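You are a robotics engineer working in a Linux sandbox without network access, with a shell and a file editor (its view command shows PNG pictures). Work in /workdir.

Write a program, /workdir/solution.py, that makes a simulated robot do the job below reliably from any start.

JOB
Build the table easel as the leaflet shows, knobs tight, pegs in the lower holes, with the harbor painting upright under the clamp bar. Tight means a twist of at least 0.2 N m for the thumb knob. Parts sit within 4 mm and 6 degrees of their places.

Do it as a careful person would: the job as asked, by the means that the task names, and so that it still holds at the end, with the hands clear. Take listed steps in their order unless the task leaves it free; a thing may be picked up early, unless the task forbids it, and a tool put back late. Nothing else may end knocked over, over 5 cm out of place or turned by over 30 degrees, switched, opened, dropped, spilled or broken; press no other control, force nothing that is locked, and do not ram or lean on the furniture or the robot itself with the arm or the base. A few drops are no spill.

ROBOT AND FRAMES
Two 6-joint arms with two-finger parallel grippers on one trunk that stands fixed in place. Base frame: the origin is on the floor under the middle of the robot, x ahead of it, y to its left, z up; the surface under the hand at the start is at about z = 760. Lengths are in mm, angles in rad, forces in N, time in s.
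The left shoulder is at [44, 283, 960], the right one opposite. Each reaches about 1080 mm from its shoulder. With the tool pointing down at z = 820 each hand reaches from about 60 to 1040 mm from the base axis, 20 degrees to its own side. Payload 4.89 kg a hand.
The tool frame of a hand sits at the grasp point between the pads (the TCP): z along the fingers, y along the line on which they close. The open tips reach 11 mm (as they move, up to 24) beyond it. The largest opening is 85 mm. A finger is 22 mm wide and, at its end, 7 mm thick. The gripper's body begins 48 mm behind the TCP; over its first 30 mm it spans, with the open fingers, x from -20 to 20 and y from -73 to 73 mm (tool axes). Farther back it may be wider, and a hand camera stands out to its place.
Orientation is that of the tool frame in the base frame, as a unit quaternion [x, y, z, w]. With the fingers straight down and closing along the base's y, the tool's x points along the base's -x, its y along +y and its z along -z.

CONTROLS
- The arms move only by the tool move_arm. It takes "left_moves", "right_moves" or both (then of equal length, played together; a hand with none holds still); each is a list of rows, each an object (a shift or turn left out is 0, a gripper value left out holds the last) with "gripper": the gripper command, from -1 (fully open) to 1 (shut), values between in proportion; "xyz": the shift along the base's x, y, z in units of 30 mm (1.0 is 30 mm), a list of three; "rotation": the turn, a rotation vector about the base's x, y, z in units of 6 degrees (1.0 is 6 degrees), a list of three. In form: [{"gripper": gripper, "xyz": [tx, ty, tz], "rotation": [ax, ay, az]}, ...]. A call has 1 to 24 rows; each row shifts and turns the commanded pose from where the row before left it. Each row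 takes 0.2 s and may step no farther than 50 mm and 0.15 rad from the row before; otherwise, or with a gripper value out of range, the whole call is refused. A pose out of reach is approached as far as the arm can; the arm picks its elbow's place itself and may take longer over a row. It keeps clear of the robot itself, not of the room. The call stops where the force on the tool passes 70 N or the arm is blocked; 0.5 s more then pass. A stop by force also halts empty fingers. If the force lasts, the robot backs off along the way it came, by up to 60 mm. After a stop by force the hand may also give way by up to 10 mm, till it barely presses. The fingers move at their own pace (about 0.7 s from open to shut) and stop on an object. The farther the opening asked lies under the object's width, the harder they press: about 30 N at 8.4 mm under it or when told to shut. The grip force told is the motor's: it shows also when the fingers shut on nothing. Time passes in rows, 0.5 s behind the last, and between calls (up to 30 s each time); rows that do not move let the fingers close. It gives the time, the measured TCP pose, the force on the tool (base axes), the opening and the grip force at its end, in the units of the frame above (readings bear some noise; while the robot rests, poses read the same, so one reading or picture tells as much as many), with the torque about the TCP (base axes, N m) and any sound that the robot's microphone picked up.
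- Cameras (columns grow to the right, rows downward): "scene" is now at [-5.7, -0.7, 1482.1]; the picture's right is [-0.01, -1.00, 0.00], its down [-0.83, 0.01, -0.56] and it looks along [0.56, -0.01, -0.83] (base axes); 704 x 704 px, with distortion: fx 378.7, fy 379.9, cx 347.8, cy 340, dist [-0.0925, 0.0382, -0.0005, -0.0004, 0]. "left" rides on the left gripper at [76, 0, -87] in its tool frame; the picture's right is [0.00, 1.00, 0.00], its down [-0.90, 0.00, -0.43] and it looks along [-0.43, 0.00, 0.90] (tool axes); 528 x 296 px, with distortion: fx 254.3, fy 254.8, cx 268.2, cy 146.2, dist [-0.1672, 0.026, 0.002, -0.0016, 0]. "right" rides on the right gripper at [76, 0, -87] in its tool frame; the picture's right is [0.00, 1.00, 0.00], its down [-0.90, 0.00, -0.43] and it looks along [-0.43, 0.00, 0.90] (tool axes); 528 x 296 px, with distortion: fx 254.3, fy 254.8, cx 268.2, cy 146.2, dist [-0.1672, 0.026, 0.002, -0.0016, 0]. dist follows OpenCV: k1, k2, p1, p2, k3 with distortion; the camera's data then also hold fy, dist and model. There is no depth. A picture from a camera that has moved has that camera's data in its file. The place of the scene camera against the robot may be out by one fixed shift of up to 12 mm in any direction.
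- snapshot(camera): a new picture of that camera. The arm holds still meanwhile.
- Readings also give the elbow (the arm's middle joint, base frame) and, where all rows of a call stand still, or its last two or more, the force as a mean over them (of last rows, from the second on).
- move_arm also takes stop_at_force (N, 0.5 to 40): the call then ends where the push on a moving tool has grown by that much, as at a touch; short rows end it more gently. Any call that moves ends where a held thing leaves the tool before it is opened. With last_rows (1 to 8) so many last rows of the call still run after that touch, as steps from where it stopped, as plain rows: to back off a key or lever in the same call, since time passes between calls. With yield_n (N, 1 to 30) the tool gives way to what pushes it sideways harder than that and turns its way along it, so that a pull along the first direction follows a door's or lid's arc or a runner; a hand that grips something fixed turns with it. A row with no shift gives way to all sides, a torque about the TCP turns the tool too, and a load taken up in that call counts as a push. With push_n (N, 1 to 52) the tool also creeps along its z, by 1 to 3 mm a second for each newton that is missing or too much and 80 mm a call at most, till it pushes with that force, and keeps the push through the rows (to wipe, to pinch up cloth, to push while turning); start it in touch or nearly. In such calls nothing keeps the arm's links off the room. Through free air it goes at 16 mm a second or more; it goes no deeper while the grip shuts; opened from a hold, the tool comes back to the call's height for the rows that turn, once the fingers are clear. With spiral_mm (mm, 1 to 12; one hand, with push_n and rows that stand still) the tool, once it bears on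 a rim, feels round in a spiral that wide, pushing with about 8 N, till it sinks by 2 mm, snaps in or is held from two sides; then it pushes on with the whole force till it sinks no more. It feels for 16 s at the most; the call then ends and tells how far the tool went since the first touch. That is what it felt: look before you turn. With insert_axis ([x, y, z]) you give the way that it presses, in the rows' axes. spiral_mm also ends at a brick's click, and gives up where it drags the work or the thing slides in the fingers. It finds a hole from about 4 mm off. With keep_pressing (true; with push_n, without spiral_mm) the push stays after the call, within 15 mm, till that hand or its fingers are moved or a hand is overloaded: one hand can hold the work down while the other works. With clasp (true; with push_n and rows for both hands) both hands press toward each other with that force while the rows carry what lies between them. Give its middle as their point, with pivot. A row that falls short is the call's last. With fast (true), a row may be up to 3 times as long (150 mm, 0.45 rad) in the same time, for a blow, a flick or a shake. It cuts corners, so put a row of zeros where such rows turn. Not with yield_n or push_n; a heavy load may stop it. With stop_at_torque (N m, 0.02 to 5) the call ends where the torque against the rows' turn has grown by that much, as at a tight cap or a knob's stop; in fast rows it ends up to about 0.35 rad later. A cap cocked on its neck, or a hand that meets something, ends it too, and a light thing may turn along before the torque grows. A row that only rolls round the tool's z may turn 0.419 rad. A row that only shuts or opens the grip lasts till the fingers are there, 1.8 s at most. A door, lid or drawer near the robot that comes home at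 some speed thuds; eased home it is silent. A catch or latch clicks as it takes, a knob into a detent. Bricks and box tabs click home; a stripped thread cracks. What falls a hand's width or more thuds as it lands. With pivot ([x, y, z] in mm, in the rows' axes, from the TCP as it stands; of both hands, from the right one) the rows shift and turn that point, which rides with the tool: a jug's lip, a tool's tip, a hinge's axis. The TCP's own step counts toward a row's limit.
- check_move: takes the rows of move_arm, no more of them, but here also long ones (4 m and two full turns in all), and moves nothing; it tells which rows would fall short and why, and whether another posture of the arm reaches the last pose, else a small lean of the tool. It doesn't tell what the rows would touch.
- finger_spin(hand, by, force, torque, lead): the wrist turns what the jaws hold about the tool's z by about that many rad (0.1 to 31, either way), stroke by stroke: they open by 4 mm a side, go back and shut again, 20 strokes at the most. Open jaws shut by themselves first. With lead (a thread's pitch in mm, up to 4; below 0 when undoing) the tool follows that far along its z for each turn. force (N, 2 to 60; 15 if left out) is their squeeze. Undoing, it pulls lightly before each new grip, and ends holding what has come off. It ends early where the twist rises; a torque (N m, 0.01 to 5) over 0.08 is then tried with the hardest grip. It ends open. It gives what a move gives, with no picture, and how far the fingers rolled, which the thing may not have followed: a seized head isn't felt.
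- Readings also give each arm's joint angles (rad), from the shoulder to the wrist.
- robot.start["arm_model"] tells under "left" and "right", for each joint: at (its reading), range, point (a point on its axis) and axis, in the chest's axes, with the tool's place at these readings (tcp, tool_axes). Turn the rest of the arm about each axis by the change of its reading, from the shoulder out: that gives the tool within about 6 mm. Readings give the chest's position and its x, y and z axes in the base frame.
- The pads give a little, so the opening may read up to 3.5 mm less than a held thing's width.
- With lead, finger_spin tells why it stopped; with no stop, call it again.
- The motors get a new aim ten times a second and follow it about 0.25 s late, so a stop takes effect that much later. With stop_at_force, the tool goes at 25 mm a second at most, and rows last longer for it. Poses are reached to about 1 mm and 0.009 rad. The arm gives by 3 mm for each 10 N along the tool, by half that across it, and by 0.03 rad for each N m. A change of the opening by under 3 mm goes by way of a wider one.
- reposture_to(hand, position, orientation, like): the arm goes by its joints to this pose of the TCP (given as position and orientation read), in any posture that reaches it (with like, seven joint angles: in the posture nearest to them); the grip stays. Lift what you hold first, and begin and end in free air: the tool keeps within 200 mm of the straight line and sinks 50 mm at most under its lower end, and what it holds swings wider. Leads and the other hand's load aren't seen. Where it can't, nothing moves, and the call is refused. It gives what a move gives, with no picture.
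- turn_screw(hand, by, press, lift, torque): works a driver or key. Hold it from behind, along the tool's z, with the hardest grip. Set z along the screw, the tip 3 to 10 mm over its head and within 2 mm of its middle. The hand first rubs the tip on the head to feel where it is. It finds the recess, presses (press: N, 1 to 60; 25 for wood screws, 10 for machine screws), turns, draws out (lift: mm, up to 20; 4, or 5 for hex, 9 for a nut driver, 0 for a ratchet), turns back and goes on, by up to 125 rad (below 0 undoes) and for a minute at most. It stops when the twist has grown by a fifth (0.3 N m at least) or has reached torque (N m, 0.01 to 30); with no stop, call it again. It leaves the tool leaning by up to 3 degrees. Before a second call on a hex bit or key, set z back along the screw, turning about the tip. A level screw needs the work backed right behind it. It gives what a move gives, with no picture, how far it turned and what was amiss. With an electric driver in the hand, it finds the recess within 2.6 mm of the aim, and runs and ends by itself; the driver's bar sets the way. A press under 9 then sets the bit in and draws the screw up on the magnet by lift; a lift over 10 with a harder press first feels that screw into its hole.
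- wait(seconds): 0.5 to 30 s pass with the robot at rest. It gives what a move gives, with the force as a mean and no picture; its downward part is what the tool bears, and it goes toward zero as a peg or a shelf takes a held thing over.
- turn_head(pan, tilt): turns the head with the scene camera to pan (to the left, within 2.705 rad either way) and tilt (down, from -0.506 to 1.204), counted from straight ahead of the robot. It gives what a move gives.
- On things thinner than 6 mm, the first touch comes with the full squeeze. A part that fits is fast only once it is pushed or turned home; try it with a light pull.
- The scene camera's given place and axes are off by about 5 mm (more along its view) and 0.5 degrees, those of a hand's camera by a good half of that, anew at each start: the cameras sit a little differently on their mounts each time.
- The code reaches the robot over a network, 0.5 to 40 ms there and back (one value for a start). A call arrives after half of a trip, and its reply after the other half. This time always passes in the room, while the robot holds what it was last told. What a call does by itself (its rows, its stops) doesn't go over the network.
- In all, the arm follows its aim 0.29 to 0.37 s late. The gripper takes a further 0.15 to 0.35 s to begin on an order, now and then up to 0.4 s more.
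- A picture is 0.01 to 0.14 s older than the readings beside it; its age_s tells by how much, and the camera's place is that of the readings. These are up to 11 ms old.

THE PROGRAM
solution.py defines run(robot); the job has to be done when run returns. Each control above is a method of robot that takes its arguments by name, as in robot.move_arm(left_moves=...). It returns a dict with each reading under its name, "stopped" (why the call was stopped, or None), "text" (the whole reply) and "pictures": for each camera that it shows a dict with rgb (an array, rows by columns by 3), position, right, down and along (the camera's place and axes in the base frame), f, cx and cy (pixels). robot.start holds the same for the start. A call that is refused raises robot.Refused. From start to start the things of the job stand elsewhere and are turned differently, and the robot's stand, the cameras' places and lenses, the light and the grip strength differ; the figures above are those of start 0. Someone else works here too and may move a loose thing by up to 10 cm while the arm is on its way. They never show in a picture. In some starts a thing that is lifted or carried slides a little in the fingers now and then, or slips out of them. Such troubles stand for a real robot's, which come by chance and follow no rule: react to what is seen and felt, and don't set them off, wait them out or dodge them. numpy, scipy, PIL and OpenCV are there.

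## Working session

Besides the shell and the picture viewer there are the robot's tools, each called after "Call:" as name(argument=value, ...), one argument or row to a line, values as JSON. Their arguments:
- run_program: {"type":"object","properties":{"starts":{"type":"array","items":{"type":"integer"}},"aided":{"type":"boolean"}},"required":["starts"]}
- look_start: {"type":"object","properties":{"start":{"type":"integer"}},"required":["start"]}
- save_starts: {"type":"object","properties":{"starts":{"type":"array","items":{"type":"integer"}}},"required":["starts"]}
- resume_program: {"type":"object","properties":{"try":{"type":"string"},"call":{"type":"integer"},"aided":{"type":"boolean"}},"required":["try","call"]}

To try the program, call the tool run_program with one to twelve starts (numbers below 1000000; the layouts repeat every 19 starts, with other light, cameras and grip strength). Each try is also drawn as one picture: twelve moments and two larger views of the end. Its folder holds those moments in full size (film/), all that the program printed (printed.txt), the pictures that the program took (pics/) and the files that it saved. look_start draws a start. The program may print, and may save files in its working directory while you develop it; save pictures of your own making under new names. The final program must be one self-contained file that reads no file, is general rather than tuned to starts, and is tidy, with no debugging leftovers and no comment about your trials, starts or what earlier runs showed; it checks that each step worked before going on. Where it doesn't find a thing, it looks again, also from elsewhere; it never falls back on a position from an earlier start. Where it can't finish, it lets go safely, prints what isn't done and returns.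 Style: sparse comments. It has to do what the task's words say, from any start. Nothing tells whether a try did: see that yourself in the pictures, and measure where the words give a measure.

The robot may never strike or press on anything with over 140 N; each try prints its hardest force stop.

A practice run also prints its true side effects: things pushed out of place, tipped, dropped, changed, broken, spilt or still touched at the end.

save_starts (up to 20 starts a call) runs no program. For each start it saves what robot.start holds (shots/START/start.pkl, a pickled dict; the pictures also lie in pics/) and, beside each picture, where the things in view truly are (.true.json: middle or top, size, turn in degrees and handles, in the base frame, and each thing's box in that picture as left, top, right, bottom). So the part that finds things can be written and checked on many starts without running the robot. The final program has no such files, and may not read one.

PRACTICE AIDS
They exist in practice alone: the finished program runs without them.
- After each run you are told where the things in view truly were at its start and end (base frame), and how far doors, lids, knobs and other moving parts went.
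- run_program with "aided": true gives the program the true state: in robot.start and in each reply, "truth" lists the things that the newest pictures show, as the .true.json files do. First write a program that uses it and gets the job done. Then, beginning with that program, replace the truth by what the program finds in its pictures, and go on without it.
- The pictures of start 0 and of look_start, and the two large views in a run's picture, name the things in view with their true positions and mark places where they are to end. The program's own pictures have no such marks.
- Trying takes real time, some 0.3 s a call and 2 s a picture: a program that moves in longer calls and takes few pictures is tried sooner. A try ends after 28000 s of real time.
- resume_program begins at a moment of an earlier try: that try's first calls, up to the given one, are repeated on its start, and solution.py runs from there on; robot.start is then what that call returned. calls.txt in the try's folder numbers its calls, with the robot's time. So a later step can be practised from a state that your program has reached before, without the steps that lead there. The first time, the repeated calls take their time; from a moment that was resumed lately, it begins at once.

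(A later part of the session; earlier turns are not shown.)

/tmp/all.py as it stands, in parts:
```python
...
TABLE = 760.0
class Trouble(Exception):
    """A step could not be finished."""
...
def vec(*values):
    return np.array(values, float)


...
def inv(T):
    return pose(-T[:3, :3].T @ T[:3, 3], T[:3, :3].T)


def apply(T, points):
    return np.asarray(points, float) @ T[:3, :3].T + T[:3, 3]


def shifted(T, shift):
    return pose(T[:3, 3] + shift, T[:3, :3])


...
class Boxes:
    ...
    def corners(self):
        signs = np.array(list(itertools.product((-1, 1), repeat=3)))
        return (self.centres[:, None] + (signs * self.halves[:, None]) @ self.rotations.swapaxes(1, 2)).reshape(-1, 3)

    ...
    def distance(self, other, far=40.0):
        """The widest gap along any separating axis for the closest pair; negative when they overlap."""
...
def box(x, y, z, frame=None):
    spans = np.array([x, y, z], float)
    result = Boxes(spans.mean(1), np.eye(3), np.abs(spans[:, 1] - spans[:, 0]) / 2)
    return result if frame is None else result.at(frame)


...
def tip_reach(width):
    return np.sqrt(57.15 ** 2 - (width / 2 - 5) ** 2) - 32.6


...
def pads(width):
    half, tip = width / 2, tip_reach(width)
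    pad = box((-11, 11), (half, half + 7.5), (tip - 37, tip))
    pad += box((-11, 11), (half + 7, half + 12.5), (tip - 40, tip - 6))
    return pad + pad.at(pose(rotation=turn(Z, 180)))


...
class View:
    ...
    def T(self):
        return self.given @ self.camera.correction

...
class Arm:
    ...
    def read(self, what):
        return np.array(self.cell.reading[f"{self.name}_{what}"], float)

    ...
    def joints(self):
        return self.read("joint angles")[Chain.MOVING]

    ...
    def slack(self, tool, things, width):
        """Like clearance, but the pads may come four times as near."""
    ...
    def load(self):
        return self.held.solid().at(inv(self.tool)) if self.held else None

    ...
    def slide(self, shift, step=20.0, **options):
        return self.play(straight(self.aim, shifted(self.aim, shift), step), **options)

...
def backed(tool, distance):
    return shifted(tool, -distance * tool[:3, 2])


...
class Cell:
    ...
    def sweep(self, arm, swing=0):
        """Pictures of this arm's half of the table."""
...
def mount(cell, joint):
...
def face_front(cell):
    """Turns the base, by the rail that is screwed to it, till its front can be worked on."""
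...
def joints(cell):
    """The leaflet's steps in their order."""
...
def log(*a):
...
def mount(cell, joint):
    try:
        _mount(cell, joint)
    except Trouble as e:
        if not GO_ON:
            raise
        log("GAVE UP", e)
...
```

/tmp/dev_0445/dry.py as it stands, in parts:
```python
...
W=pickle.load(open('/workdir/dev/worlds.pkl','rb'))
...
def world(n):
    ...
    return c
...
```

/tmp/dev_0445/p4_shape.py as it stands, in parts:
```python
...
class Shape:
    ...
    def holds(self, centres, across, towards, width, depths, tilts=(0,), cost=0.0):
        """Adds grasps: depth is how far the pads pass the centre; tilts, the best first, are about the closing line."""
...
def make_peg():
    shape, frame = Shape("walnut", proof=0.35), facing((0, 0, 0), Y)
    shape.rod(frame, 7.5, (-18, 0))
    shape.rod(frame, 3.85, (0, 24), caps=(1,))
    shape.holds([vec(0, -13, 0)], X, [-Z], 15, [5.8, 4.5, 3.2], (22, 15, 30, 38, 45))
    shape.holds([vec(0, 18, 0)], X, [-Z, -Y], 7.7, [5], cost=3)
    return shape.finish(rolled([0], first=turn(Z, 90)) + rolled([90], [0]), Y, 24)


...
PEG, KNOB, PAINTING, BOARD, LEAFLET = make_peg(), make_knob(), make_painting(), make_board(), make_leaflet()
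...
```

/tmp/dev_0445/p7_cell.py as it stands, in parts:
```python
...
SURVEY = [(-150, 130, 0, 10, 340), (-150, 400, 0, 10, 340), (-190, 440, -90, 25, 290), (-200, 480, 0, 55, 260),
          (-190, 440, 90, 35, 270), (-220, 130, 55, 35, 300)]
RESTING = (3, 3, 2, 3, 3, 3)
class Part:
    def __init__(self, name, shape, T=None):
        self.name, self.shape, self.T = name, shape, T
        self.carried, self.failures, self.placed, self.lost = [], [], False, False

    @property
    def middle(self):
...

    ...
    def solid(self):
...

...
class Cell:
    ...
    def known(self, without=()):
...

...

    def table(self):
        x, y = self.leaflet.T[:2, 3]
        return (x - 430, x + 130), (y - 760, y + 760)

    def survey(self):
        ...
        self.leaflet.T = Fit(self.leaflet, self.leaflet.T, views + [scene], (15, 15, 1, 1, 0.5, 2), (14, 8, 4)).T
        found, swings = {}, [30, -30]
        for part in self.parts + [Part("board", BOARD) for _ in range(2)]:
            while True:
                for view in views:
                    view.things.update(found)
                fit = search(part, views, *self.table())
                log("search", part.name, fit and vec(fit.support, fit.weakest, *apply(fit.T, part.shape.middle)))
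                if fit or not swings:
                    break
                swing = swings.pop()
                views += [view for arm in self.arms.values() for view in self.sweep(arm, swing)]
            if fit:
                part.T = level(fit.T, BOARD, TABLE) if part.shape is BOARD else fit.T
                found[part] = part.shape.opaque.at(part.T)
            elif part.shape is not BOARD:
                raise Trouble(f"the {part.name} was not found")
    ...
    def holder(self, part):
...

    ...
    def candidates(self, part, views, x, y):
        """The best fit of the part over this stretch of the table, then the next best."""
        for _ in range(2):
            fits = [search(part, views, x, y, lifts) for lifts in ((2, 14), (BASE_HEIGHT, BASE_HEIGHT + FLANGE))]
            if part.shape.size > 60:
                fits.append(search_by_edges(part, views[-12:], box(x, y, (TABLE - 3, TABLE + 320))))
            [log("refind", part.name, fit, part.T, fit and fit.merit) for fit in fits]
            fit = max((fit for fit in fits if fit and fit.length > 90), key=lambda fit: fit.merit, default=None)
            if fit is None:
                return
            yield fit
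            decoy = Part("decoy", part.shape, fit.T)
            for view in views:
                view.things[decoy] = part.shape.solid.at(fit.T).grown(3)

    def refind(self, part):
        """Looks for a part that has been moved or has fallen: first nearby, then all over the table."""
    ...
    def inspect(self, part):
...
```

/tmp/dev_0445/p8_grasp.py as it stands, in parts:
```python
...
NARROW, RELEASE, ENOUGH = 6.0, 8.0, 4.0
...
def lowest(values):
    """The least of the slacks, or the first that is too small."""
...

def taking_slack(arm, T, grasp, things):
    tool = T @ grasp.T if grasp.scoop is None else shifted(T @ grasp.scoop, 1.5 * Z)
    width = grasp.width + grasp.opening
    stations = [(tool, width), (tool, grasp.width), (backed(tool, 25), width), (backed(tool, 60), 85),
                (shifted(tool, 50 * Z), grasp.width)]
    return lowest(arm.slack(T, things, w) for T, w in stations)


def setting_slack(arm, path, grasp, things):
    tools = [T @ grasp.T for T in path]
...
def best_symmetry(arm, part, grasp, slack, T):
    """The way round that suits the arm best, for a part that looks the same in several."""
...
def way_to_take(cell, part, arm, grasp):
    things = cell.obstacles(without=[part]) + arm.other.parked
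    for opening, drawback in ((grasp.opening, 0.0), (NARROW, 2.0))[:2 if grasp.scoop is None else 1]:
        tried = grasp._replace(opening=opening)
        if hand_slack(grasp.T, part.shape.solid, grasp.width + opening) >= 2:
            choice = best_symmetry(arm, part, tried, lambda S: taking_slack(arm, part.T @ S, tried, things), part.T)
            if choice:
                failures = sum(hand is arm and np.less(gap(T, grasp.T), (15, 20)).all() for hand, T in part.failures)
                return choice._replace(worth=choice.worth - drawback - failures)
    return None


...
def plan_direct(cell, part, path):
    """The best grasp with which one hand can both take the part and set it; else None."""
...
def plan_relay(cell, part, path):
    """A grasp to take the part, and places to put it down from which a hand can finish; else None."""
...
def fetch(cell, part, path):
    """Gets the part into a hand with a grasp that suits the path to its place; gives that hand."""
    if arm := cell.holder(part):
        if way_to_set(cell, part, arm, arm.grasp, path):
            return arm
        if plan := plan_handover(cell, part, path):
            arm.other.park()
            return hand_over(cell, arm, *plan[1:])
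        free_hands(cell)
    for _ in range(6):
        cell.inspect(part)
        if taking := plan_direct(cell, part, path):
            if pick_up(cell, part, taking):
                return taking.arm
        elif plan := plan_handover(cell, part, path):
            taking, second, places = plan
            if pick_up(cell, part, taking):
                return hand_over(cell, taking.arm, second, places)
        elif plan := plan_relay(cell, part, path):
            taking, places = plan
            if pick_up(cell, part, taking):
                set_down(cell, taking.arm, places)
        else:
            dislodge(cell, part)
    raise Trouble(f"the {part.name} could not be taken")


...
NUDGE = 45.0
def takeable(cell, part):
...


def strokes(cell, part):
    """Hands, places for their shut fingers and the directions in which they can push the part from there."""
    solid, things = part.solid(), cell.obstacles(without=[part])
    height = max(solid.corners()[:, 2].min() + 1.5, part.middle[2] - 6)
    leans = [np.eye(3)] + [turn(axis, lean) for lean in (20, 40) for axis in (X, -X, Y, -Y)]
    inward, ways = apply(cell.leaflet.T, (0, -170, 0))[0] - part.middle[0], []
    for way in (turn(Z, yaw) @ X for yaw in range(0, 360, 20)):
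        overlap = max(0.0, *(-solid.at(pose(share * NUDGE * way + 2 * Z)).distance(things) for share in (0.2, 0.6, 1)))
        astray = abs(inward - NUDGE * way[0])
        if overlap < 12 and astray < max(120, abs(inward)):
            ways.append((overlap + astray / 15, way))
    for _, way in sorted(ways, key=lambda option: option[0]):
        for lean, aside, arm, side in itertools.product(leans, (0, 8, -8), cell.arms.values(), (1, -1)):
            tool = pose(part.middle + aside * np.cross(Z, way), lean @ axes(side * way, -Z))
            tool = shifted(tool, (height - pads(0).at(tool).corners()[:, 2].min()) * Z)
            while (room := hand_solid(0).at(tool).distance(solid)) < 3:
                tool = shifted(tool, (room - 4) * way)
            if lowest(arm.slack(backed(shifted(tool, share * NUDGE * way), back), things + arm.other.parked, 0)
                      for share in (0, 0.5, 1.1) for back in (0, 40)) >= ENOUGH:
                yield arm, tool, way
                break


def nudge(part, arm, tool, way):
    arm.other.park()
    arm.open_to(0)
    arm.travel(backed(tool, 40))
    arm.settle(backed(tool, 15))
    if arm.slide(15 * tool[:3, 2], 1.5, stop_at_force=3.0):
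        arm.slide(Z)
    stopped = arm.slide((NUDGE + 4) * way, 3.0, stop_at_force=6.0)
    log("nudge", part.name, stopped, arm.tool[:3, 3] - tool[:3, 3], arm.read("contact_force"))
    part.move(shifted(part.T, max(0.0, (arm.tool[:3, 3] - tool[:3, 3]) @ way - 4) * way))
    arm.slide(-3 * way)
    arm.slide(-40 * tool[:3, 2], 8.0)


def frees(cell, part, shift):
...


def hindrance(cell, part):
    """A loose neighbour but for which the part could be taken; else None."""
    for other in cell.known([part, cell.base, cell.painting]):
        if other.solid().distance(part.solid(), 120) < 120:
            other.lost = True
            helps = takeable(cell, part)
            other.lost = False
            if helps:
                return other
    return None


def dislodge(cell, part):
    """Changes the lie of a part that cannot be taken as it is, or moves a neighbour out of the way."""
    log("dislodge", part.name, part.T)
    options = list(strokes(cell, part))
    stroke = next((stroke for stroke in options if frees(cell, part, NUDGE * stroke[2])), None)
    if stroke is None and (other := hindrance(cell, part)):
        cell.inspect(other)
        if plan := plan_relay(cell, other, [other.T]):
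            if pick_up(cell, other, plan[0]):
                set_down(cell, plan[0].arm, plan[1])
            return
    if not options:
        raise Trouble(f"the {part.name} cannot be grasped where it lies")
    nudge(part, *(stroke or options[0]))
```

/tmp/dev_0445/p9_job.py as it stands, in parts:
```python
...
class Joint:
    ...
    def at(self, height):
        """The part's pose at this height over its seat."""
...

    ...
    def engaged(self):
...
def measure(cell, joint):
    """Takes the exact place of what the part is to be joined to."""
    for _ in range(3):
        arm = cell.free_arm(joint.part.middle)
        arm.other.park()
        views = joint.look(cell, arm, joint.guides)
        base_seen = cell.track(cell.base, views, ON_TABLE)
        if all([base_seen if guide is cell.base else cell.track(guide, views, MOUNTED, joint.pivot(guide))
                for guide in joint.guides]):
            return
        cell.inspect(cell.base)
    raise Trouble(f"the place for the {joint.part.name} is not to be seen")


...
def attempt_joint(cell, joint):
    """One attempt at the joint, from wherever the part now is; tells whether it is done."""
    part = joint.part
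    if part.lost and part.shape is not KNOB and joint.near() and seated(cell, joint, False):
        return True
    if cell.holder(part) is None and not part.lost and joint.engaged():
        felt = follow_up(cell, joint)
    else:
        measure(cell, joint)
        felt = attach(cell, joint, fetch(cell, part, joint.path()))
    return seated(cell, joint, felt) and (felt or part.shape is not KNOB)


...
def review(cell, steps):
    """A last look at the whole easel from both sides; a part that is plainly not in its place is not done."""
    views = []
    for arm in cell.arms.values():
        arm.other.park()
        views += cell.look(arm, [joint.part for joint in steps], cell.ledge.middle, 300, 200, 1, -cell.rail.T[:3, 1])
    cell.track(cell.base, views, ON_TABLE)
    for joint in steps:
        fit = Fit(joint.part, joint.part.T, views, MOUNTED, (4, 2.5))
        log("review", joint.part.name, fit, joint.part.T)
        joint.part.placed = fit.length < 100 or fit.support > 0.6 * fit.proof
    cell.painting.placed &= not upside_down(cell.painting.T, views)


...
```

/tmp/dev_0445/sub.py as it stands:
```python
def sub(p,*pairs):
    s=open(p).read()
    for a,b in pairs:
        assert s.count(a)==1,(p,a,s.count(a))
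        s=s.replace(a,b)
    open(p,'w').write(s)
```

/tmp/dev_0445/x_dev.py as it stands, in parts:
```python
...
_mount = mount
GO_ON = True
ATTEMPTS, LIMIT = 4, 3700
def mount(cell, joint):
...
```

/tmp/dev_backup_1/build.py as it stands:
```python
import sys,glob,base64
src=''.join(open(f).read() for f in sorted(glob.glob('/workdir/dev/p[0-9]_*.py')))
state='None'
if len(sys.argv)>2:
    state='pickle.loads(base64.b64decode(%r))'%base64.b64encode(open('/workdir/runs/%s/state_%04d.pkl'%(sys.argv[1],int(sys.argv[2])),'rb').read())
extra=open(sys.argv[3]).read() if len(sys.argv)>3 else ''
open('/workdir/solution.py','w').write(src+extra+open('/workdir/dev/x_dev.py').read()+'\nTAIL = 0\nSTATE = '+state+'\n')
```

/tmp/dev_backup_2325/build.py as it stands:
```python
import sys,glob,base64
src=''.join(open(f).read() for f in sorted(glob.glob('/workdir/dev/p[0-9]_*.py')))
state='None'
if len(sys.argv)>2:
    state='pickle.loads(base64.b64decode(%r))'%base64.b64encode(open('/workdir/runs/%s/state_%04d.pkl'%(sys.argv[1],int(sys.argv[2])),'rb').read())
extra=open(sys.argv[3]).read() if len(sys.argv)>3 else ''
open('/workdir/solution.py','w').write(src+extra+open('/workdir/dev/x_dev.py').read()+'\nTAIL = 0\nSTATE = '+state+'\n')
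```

View /tmp/m.png

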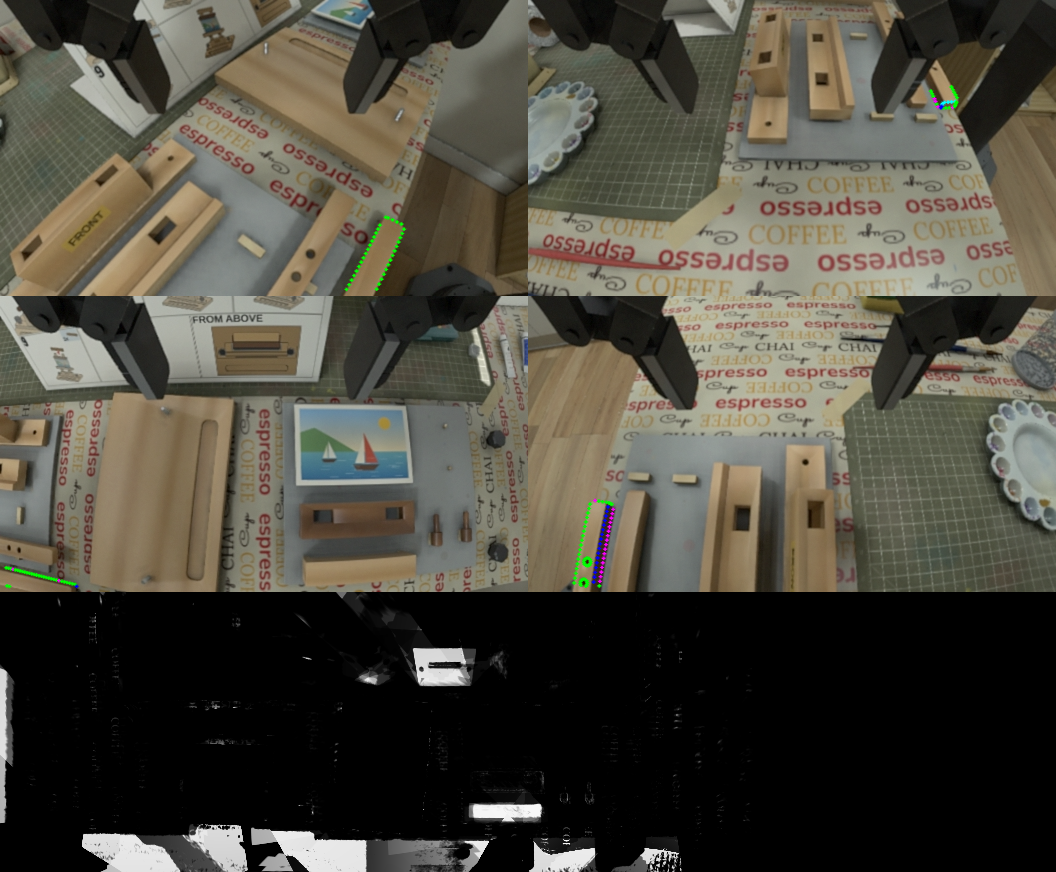

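```bash
cd /workdir && cp -r dev /tmp/dev_0650 && cat > /tmp/e1.py <<'E'
exec(open('/workdir/dev/sub.py').read())
sub('/workdir/dev/p4_shape.py',
('''    shape.holds([vec(0, -13, 0)], X, [-Z], 15, [5.8, 4.5, 3.2], (22, 15, 30, 38, 45))
    shape.holds([vec(0, 18, 0)], X, [-Z, -Y], 7.7, [5], cost=3)
''','''    for tilt, head in ((22, -13), (15, -13), (30, -11.7), (38, -10), (45, -8)):
        shape.holds([vec(0, head, 0)], X, [-Z], 15, [5.8, 4.5], [tilt], abs(tilt - 22) / 30)
    shape.holds([vec(0, -13, 0)], X, [-Z], 15, [3.2], [15], 1.2)
    shape.holds([vec(0, 18, 0)], X, [-Z, -Y], 7.7, [5], cost=3)
    shape.holds([vec(0, -9, 0)], X, [-Z], 15, [1.5], cost=4)
    shape.holds([vec(0, -6, 0)], X, [-Z], 15, [5], (-20, -35), cost=4)
'''))
sub('/workdir/dev/p7_cell.py',
('''          (-190, 440, 90, 35, 270), (-220, 130, 55, 35, 300)]''','''          (-190, 440, 90, 35, 270), (-220, 130, 55, 35, 300), (-270, 300, 0, 25, 310)]'''),
('''        self.carried, self.failures, self.placed, self.lost = [], [], False, False
''','''        self.carried, self.placed, self.lost = [], False, False
        self.failures, self.leeway = [], 0.0
'''),
('''    def table(self):
        x, y = self.leaflet.T[:2, 3]
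        return (x - 430, x + 130), (y - 760, y + 760)
''','''    def table(self):
        x, y = self.leaflet.T[:2, 3]
        return (x - 400, x + 130), (y - 700, y + 700)
'''),
('''                if fit or not swings:''','''                if not swings or fit and fit.support > 1.3 * fit.proof:'''),
('views[-12:]','views[-14:]'),
)
sub('/workdir/dev/p8_grasp.py',
('''def taking_slack(arm, T, grasp, things):''','''def taking_slack(arm, T, grasp, things, leeway):'''),
('''    return lowest(arm.slack(T, things, w) for T, w in stations)


def setting''','''    return lowest(arm.slack(T, things, w) + leeway for T, w in stations)


def setting'''),
('''            choice = best_symmetry(arm, part, tried, lambda S: taking_slack(arm, part.T @ S, tried, things), part.T)
''','''            choice = best_symmetry(arm, part, tried, lambda S: taking_slack(arm, part.T @ S, tried, things, part.leeway), part.T)
'''),
('''    for _ in range(6):
        cell.inspect(part)
        if taking := plan_direct(cell, part, path):
''','''    for _ in range(6):
        cell.inspect(part)
        part.leeway = 0.0
        if not takeable(cell, part):
            part.leeway = ENOUGH
        if len(part.failures) >= 3:
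            dislodge(cell, part)
        elif taking := plan_direct(cell, part, path):
'''),
('''    height = max(solid.corners()[:, 2].min() + 1.5, part.middle[2] - 6)
''','''    levels = solid.corners()[:, 2]
    heights = max(levels.min() + 1.5, part.middle[2] - 6), levels.max() - 5
'''),
('''        for lean, aside, arm, side in itertools.product(leans, (0, 8, -8), cell.arms.values(), (1, -1)):
''','''        for height, lean, aside, arm, side in itertools.product(heights, leans, (0, 8, -8), cell.arms.values(), (1, -1)):
'''),
('''            if lowest(arm.slack(backed(shifted(tool, share * NUDGE * way), back), things + arm.other.parked, 0)
                      for share in (0, 0.5, 1.1) for back in (0, 40)) >= ENOUGH:
''','''            head_on = pads(0).at(shifted(tool, (room + 5) * way)).distance(solid) < -2.5
            if head_on and lowest(arm.slack(backed(shifted(tool, share * NUDGE * way), back), things + arm.other.parked, 0)
                                  for share in (0, 0.5, 1.1) for back in (0, 40)) >= ENOUGH:
'''),
('''    """A loose neighbour but for which the part could be taken; else None."""
    for other in cell.known([part, cell.base, cell.painting]):
        if other.solid().distance(part.solid(), 120) < 120:
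            other.lost = True
            helps = takeable(cell, part)
            other.lost = False
            if helps:
                return other
    return None
''','''    """A loose neighbour but for which the part could be taken, or else the one that hems it in; else None."""
    gaps = {other: other.solid().distance(part.solid(), 120) for other in cell.known([part, cell.base, cell.painting])}
    neighbours = sorted((other for other in gaps if gaps[other] < 120), key=gaps.get)
    for other in neighbours:
        other.lost = True
        helps = takeable(cell, part)
        other.lost = False
        if helps:
            return other
    return next((other for other in neighbours if gaps[other] < 25), None)
'''),
('''    options = list(strokes(cell, part))
''','''    part.failures, part.leeway = [], 0.0
    options = list(strokes(cell, part))
'''),
)
sub('/workdir/dev/p9_job.py',
('''    """Takes the exact place of what the part is to be joined to."""
    for _ in range(3):''','''    """Takes the exact place of what the part is to be joined to; where that is hidden, the base tells it."""
    for _ in range(2):'''),
('''        cell.inspect(cell.base)
    raise Trouble(f"the place for the {joint.part.name} is not to be seen")
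''','''        cell.inspect(cell.base)
'''),
('''    if cell.holder(part) is None and not part.lost and joint.engaged():
''','''    if part.lost:
        cell.refind(part)
    if cell.holder(part) is None and joint.engaged():
'''),
('''        joint.part.placed = fit.length < 100''','''        joint.part.placed &= fit.length < 100'''),
)
E
python /tmp/e1.py && cat > /tmp/t1.py <<'E'
exec(open('/workdir/dev/quick.py').read())
print('extent',[ (np.array([apply(inv(w[-1]),apply(T,p.shape.middle)) for p,T in zip(PARTS,w)])[:,:2].min(0).round().tolist(), np.array([apply(inv(w[-1]),apply(T,p.shape.middle)) for p,T in zip(PARTS,w)])[:,0].max().round()) for w in W.values()])
for g in PEG.grasps[::2]:
    tip=apply(g.T,[[-11,0,tip_reach(15)],[11,0,tip_reach(15)]]); print(round(g.cost,2),g.width,tip[:,1:].round(1).tolist())
for run,call,idx in (('016_start6',869,4),('016_start6',1026,9)):
    c=load(run,call); p=c.parts[idx]
    for p.leeway in (0,4): t=time.time(); print(p.name,p.leeway,takeable(c,p),time.time()-t)
    p.leeway=0; t=time.time()
    for a,tool,way in strokes(c,p): print('  stroke',a.name,tool[:3,3].round(),way.round(2),frees(c,p,NUDGE*way))
    o=hindrance(c,p); print('  hindrance',o and o.name, o and bool(plan_relay(c,o,[o.T])),time.time()-t)
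E
OMP_NUM_THREADS=1 timeout 550 python /tmp/t1.py
```

```text
extent [([-284.0, -282.0], np.float64(501.0)), ([-378.0, -284.0], np.float64(521.0)), ([-296.0, -273.0], np.float64(483.0)), ([-314.0, -271.0], np.float64(435.0)), ([-312.0, -253.0], np.float64(503.0)), ([-317.0, -288.0], np.float64(423.0)), ([-342.0, -272.0], np.float64(476.0)), ([-401.0, -280.0], np.float64(475.0)), ([-309.0, -290.0], np.float64(469.0)), ([-331.0, -280.0], np.float64(497.0)), ([-301.0, -262.0], np.float64(482.0)), ([-322.0, -256.0], np.float64(519.0)), ([-299.0, -283.0], np.float64(434.0)), ([-330.0, -262.0], np.float64(528.0)), ([-303.0, -247.0], np.float64(529.0)), ([-331.0, -285.0], np.float64(524.0)), ([-356.0, -288.0], np.float64(475.0)), ([-367.0, -277.0], np.float64(497.0)), ([-313.0, -299.0], np.float64(490.0))]
0.0 15 [[-22.5, -5.8], [-2.1, 2.4]]
0.23 15 [[-22.8, -5.8], [-1.6, -0.1]]
0.27 15 [[-21.1, -5.8], [-2.0, 5.2]]
0.43 15 [[-23.0, -4.5], [-2.6, 3.7]]
0.53 15 [[-19.4, -5.8], [-2.1, 7.7]]
0.67 15 [[-23.2, -4.5], [-1.9, 1.2]]
0.7 15 [[-21.8, -4.5], [-2.8, 6.5]]
0.77 15 [[-17.8, -5.8], [-2.2, 9.8]]
0.97 15 [[-20.4, -4.5], [-3.1, 9.0]]
1.2 15 [[-19.1, -4.5], [-3.5, 11.1]]
1.2 15 [[-23.5, -3.2], [-2.3, 2.5]]
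3.0 7.7 [[7.0, -5.0], [29.0, -5.0]]
3.0 7.7 [[13.0, 11.0], [13.0, -11.0]]
4.0 15 [[-20.0, -1.5], [2.0, -1.5]]
4.0 15 [[-16.8, 2.5], [3.9, -5.0]]
4.5 15 [[-14.1, 7.6], [3.9, -5.0]]
post 0 False 7.189830780029297
post 4 True 4.966580629348755
  hindrance None None 10.338152885437012
peg 0 False 5.59922981262207
peg 4 False 4.81058406829834
  stroke right [ 690. -346.  793.] [-1.  0.  0.] False
  hindrance top rail True 39.95301342010498
```

```bash
cd /workdir && cat > /tmp/e2.py <<'E'
exec(open('/workdir/dev/sub.py').read())
sub('/workdir/dev/p7_cell.py',('self.failures, self.leeway = [], 0.0','self.failures, self.barred, self.leeway = [], [], 0.0'))
sub('/workdir/dev/p8_grasp.py',
('''        if overlap < 12 and astray < max(120, abs(inward)):''','''        if overlap < 12 and astray < max(120, abs(inward)) and all(way @ barred < 0.9 for barred in part.barred[-3:]):'''),
('''    stopped = arm.slide((NUDGE + 4) * way, 3.0, stop_at_force=6.0)
    log("nudge", part.name, stopped, arm.tool''','''    if arm.slide((NUDGE + 4) * way, 2.5, stop_at_force=2.4):
        part.barred.append(way)
    log("nudge", part.name, part.barred, arm.tool'''),
)
E
python /tmp/e2.py; cat > dev/t_carry.py <<'E'
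exec(open('/workdir/dev/quick.py').read())
_follow=Arm.follow
OUT=[]
def follow(a,legs,goal):
    if a.held:
        m=np.array([apply(inv(a.cell.leaflet.T)@T@a.grip,a.held.shape.middle) for leg in legs for T in leg])
        if len(m): OUT.append('%s %d/%d:%.0f^%.0f'%(a.held.name[:4],m[:,1].argmin(),len(m),m[:,1].min(),m[:,2].max()))
    _follow(a,legs,goal)
Arm.follow=follow
for n in [int(x) for x in sys.argv[1:] if x.isdigit()]:
    c=world(n); t=time.time(); OUT.clear()
    try:
        for j in joints(c):
            if j.part is c.posts[0]: face_front(c)
            mount(c,j)
        print(n,round(time.time()-t),' | '.join(OUT),flush=True)
    except Exception:
        print(n,'FAILED at',j.part.name,traceback.format_exc()[-500:],flush=True)
E
export OMP_NUM_THREADS=1; (timeout 560 python dev/t_carry.py 2 4 5 9 > /tmp/d1.txt 2>&1 &) ; timeout 560 python dev/t_carry.py 6 10 11 17 > /tmp/d2.txt 2>&1; sleep 10; cat /tmp/d1.txt /tmp/d2.txt | grep -v "checkpoint\|handover"
```

```text
2 117 sock 10/11:-122^106 | knob 20/25:-213^89 | knob 0/12:-130^89 | post 8/35:-287^298 | post 0/27:-186^228 | peg 0/12:-201^112 | peg 0/21:-202^112 | ledg 8/20:-132^323 | pain 29/34:-298^198 | pain 3/28:-208^249 | clam 8/20:-187^315 | top  9/25:-282^321
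4 113 sock 11/12:-143^106 | knob 2/25:-285^139 | knob 15/16:-147^89 | post 6/34:-187^242 | post 0/25:-267^228 | peg 0/12:-205^113 | peg 0/21:-206^113 | ledg 8/20:-128^323 | pain 33/41:-338^268 | pain 3/27:-208^249 | clam 8/19:-187^315 | top  8/19:-238^321
5 90 sock 11/12:-157^105 | knob 2/29:-201^139 | knob 15/16:-158^88 | post 6/35:-250^241 | post 0/28:-193^228 | peg 10/11:-213^112 | peg 18/21:-213^112 | ledg 8/20:-138^323 | pain 32/40:-339^267 | pain 4/27:-298^224 | clam 8/19:-185^315 | top  8/20:-244^321
9 88 sock 12/13:-138^105 | knob 2/21:-290^138 | knob 11/12:-148^88 | post 0/24:-244^228 | post 0/27:-192^228 | peg 0/12:-203^112 | peg 0/23:-203^112 | ledg 8/22:-138^323 | pain 33/41:-339^267 | pain 3/25:-208^249 | clam 8/19:-187^315 | top  9/32:-190^321
6 114 sock 10/11:-120^109 | knob 0/28:-269^204 | knob 0/45:-164^202 | knob 0/8:-231^92 | post 0/28:-192^231 | post 0/25:-244^231 | peg 0/13:-202^117 | peg 0/20:-203^117 | ledg 0/20:-134^327 | pain 26/27:-173^175 | pain 0/38:-173^307 | clam 0/19:-183^318 | top  0/34:-193^324
10 117 sock 11/12:-128^106 | knob 2/19:-264^138 | knob 0/15:-220^89 | post 0/25:-271^228 | post 0/28:-186^228 | peg 0/12:-201^112 | peg 0/25:-203^112 | ledg 8/20:-132^323 | pain 25/29:-174^216 | pain 5/36:-175^303 | clam 8/19:-187^315 | top  9/28:-91^322
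11 94 sock 11/12:-122^106 | knob 2/19:-184^139 | knob 9/10:-122^89 | post 0/28:-189^229 | post 0/26:-241^228 | peg 0/12:-202^113 | peg 0/22:-203^112 | ledg 8/21:-135^323 | pain 39/49:-224^252 | pain 2/42:-215^318 | clam 9/28:-110^316 | top  9/24:-257^322
17 117 sock 11/12:-126^108 | knob 2/24:-280^142 | knob 0/16:-219^91 | post 6/34:-193^244 | post 0/18:-262^230 | peg 0/17:-203^115 | peg 0/21:-204^115 | ledg 8/21:-133^325 | pain 31/36:-297^199 | pain 4/29:-207^252 | clam 9/37:-101^319 | top  9/32:-274^324
```

```bash
cd /workdir && cat > /tmp/t2.py <<'E'
exec(open('/workdir/dev/quick.py').read())
for n in (0,6,13,15,16):
    c=world(n); c.unknown=box((380, 1500), (-1000, 1000), (TABLE, TABLE + 70))
    out=[]
    for a in c.arms.values():
        for sw in (0,30,-30):
            r=c.robot.rows; v=c.sweep(a,sw); out.append((len(v),c.robot.rows-r))
    print(n,c.leaflet.T[:2,3].round(),out)
c=load('016_start6',1026); p=c.parts[9]; c.top.T=shifted(c.top.T,vec(0,-100,0))
for p.leeway in (0,4): print(takeable(c,p))
p.leeway=0
for a,tool,way in strokes(c,p): print('  stroke',a.name,tool[:3,3].round(),way.round(2),frees(c,p,NUDGE*way))
E
OMP_NUM_THREADS=1 timeout 550 python /tmp/t2.py; sed -i 's/^GO_ON = True/GO_ON = False/; s/^ATTEMPTS, LIMIT = 4, 3700/LIMIT = 3900/' dev/x_dev.py; cat dev/build.py
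```

```text
0 [826.   0.] [(7, 186), (7, 194), (7, 179), (7, 186), (7, 183), (7, 192)]
6 [827. 102.] [(7, 183), (7, 187), (7, 175), (7, 192), (7, 191), (7, 199)]
13 [875. 100.] [(7, 185), (7, 189), (7, 179), (7, 193), (7, 194), (7, 198)]
15 [876.  50.] [(7, 186), (7, 191), (7, 179), (7, 190), (7, 189), (7, 195)]
16 [873.  -7.] [(7, 188), (7, 195), (7, 183), (7, 188), (7, 186), (7, 194)]
False
False
  stroke right [ 675. -329.  796.] [-0.17 -0.98  0.  ] True
  stroke right [ 658. -331.  797.] [ 0.5  -0.87  0.  ] True
  stroke right [ 696. -342.  796.] [-0.94 -0.34  0.  ] True
  stroke right [ 697. -346.  796.] [-1.  0.  0.] False
  stroke right [ 649. -341.  796.] [ 0.94 -0.34  0.  ] True
  stroke right [ 665. -371.  796.] [-0.17  0.98  0.  ] False
  stroke right [ 669. -365.  794.] [0.17 0.98 0.  ] False
  stroke right [ 674. -375.  797.] [-0.5   0.87  0.  ] False
  stroke right [ 660. -374.  797.] [0.5  0.87 0.  ] False
  stroke right [ 698. -359.  796.] [-0.94  0.34  0.  ] False
import sys,glob,base64
src=''.join(open(f).read() for f in sorted(glob.glob('/workdir/dev/p[0-9]_*.py')))
state='None'
args=[a for a in sys.argv[1:] if not a.endswith('.py')]
if args:
    state='pickle.loads(base64.b64decode(%r))'%base64.b64encode(open('/workdir/runs/%s/state_%04d.pkl'%(args[0],int(args[1])),'rb').read())
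extra=''.join(open(a).read() for a in sys.argv[1:] if a.endswith('.py'))
open('/workdir/solution.py','w').write(src+extra+open('/workdir/dev/x_dev.py').read()+'\nTAIL = 0\nSTATE = '+state+'\n')
```

```bash
cd /workdir && python dev/build.py && python -c "import ast;ast.parse(open('solution.py').read())"
cp -r dev /tmp/dev_0655
```

```text
(no output)
```

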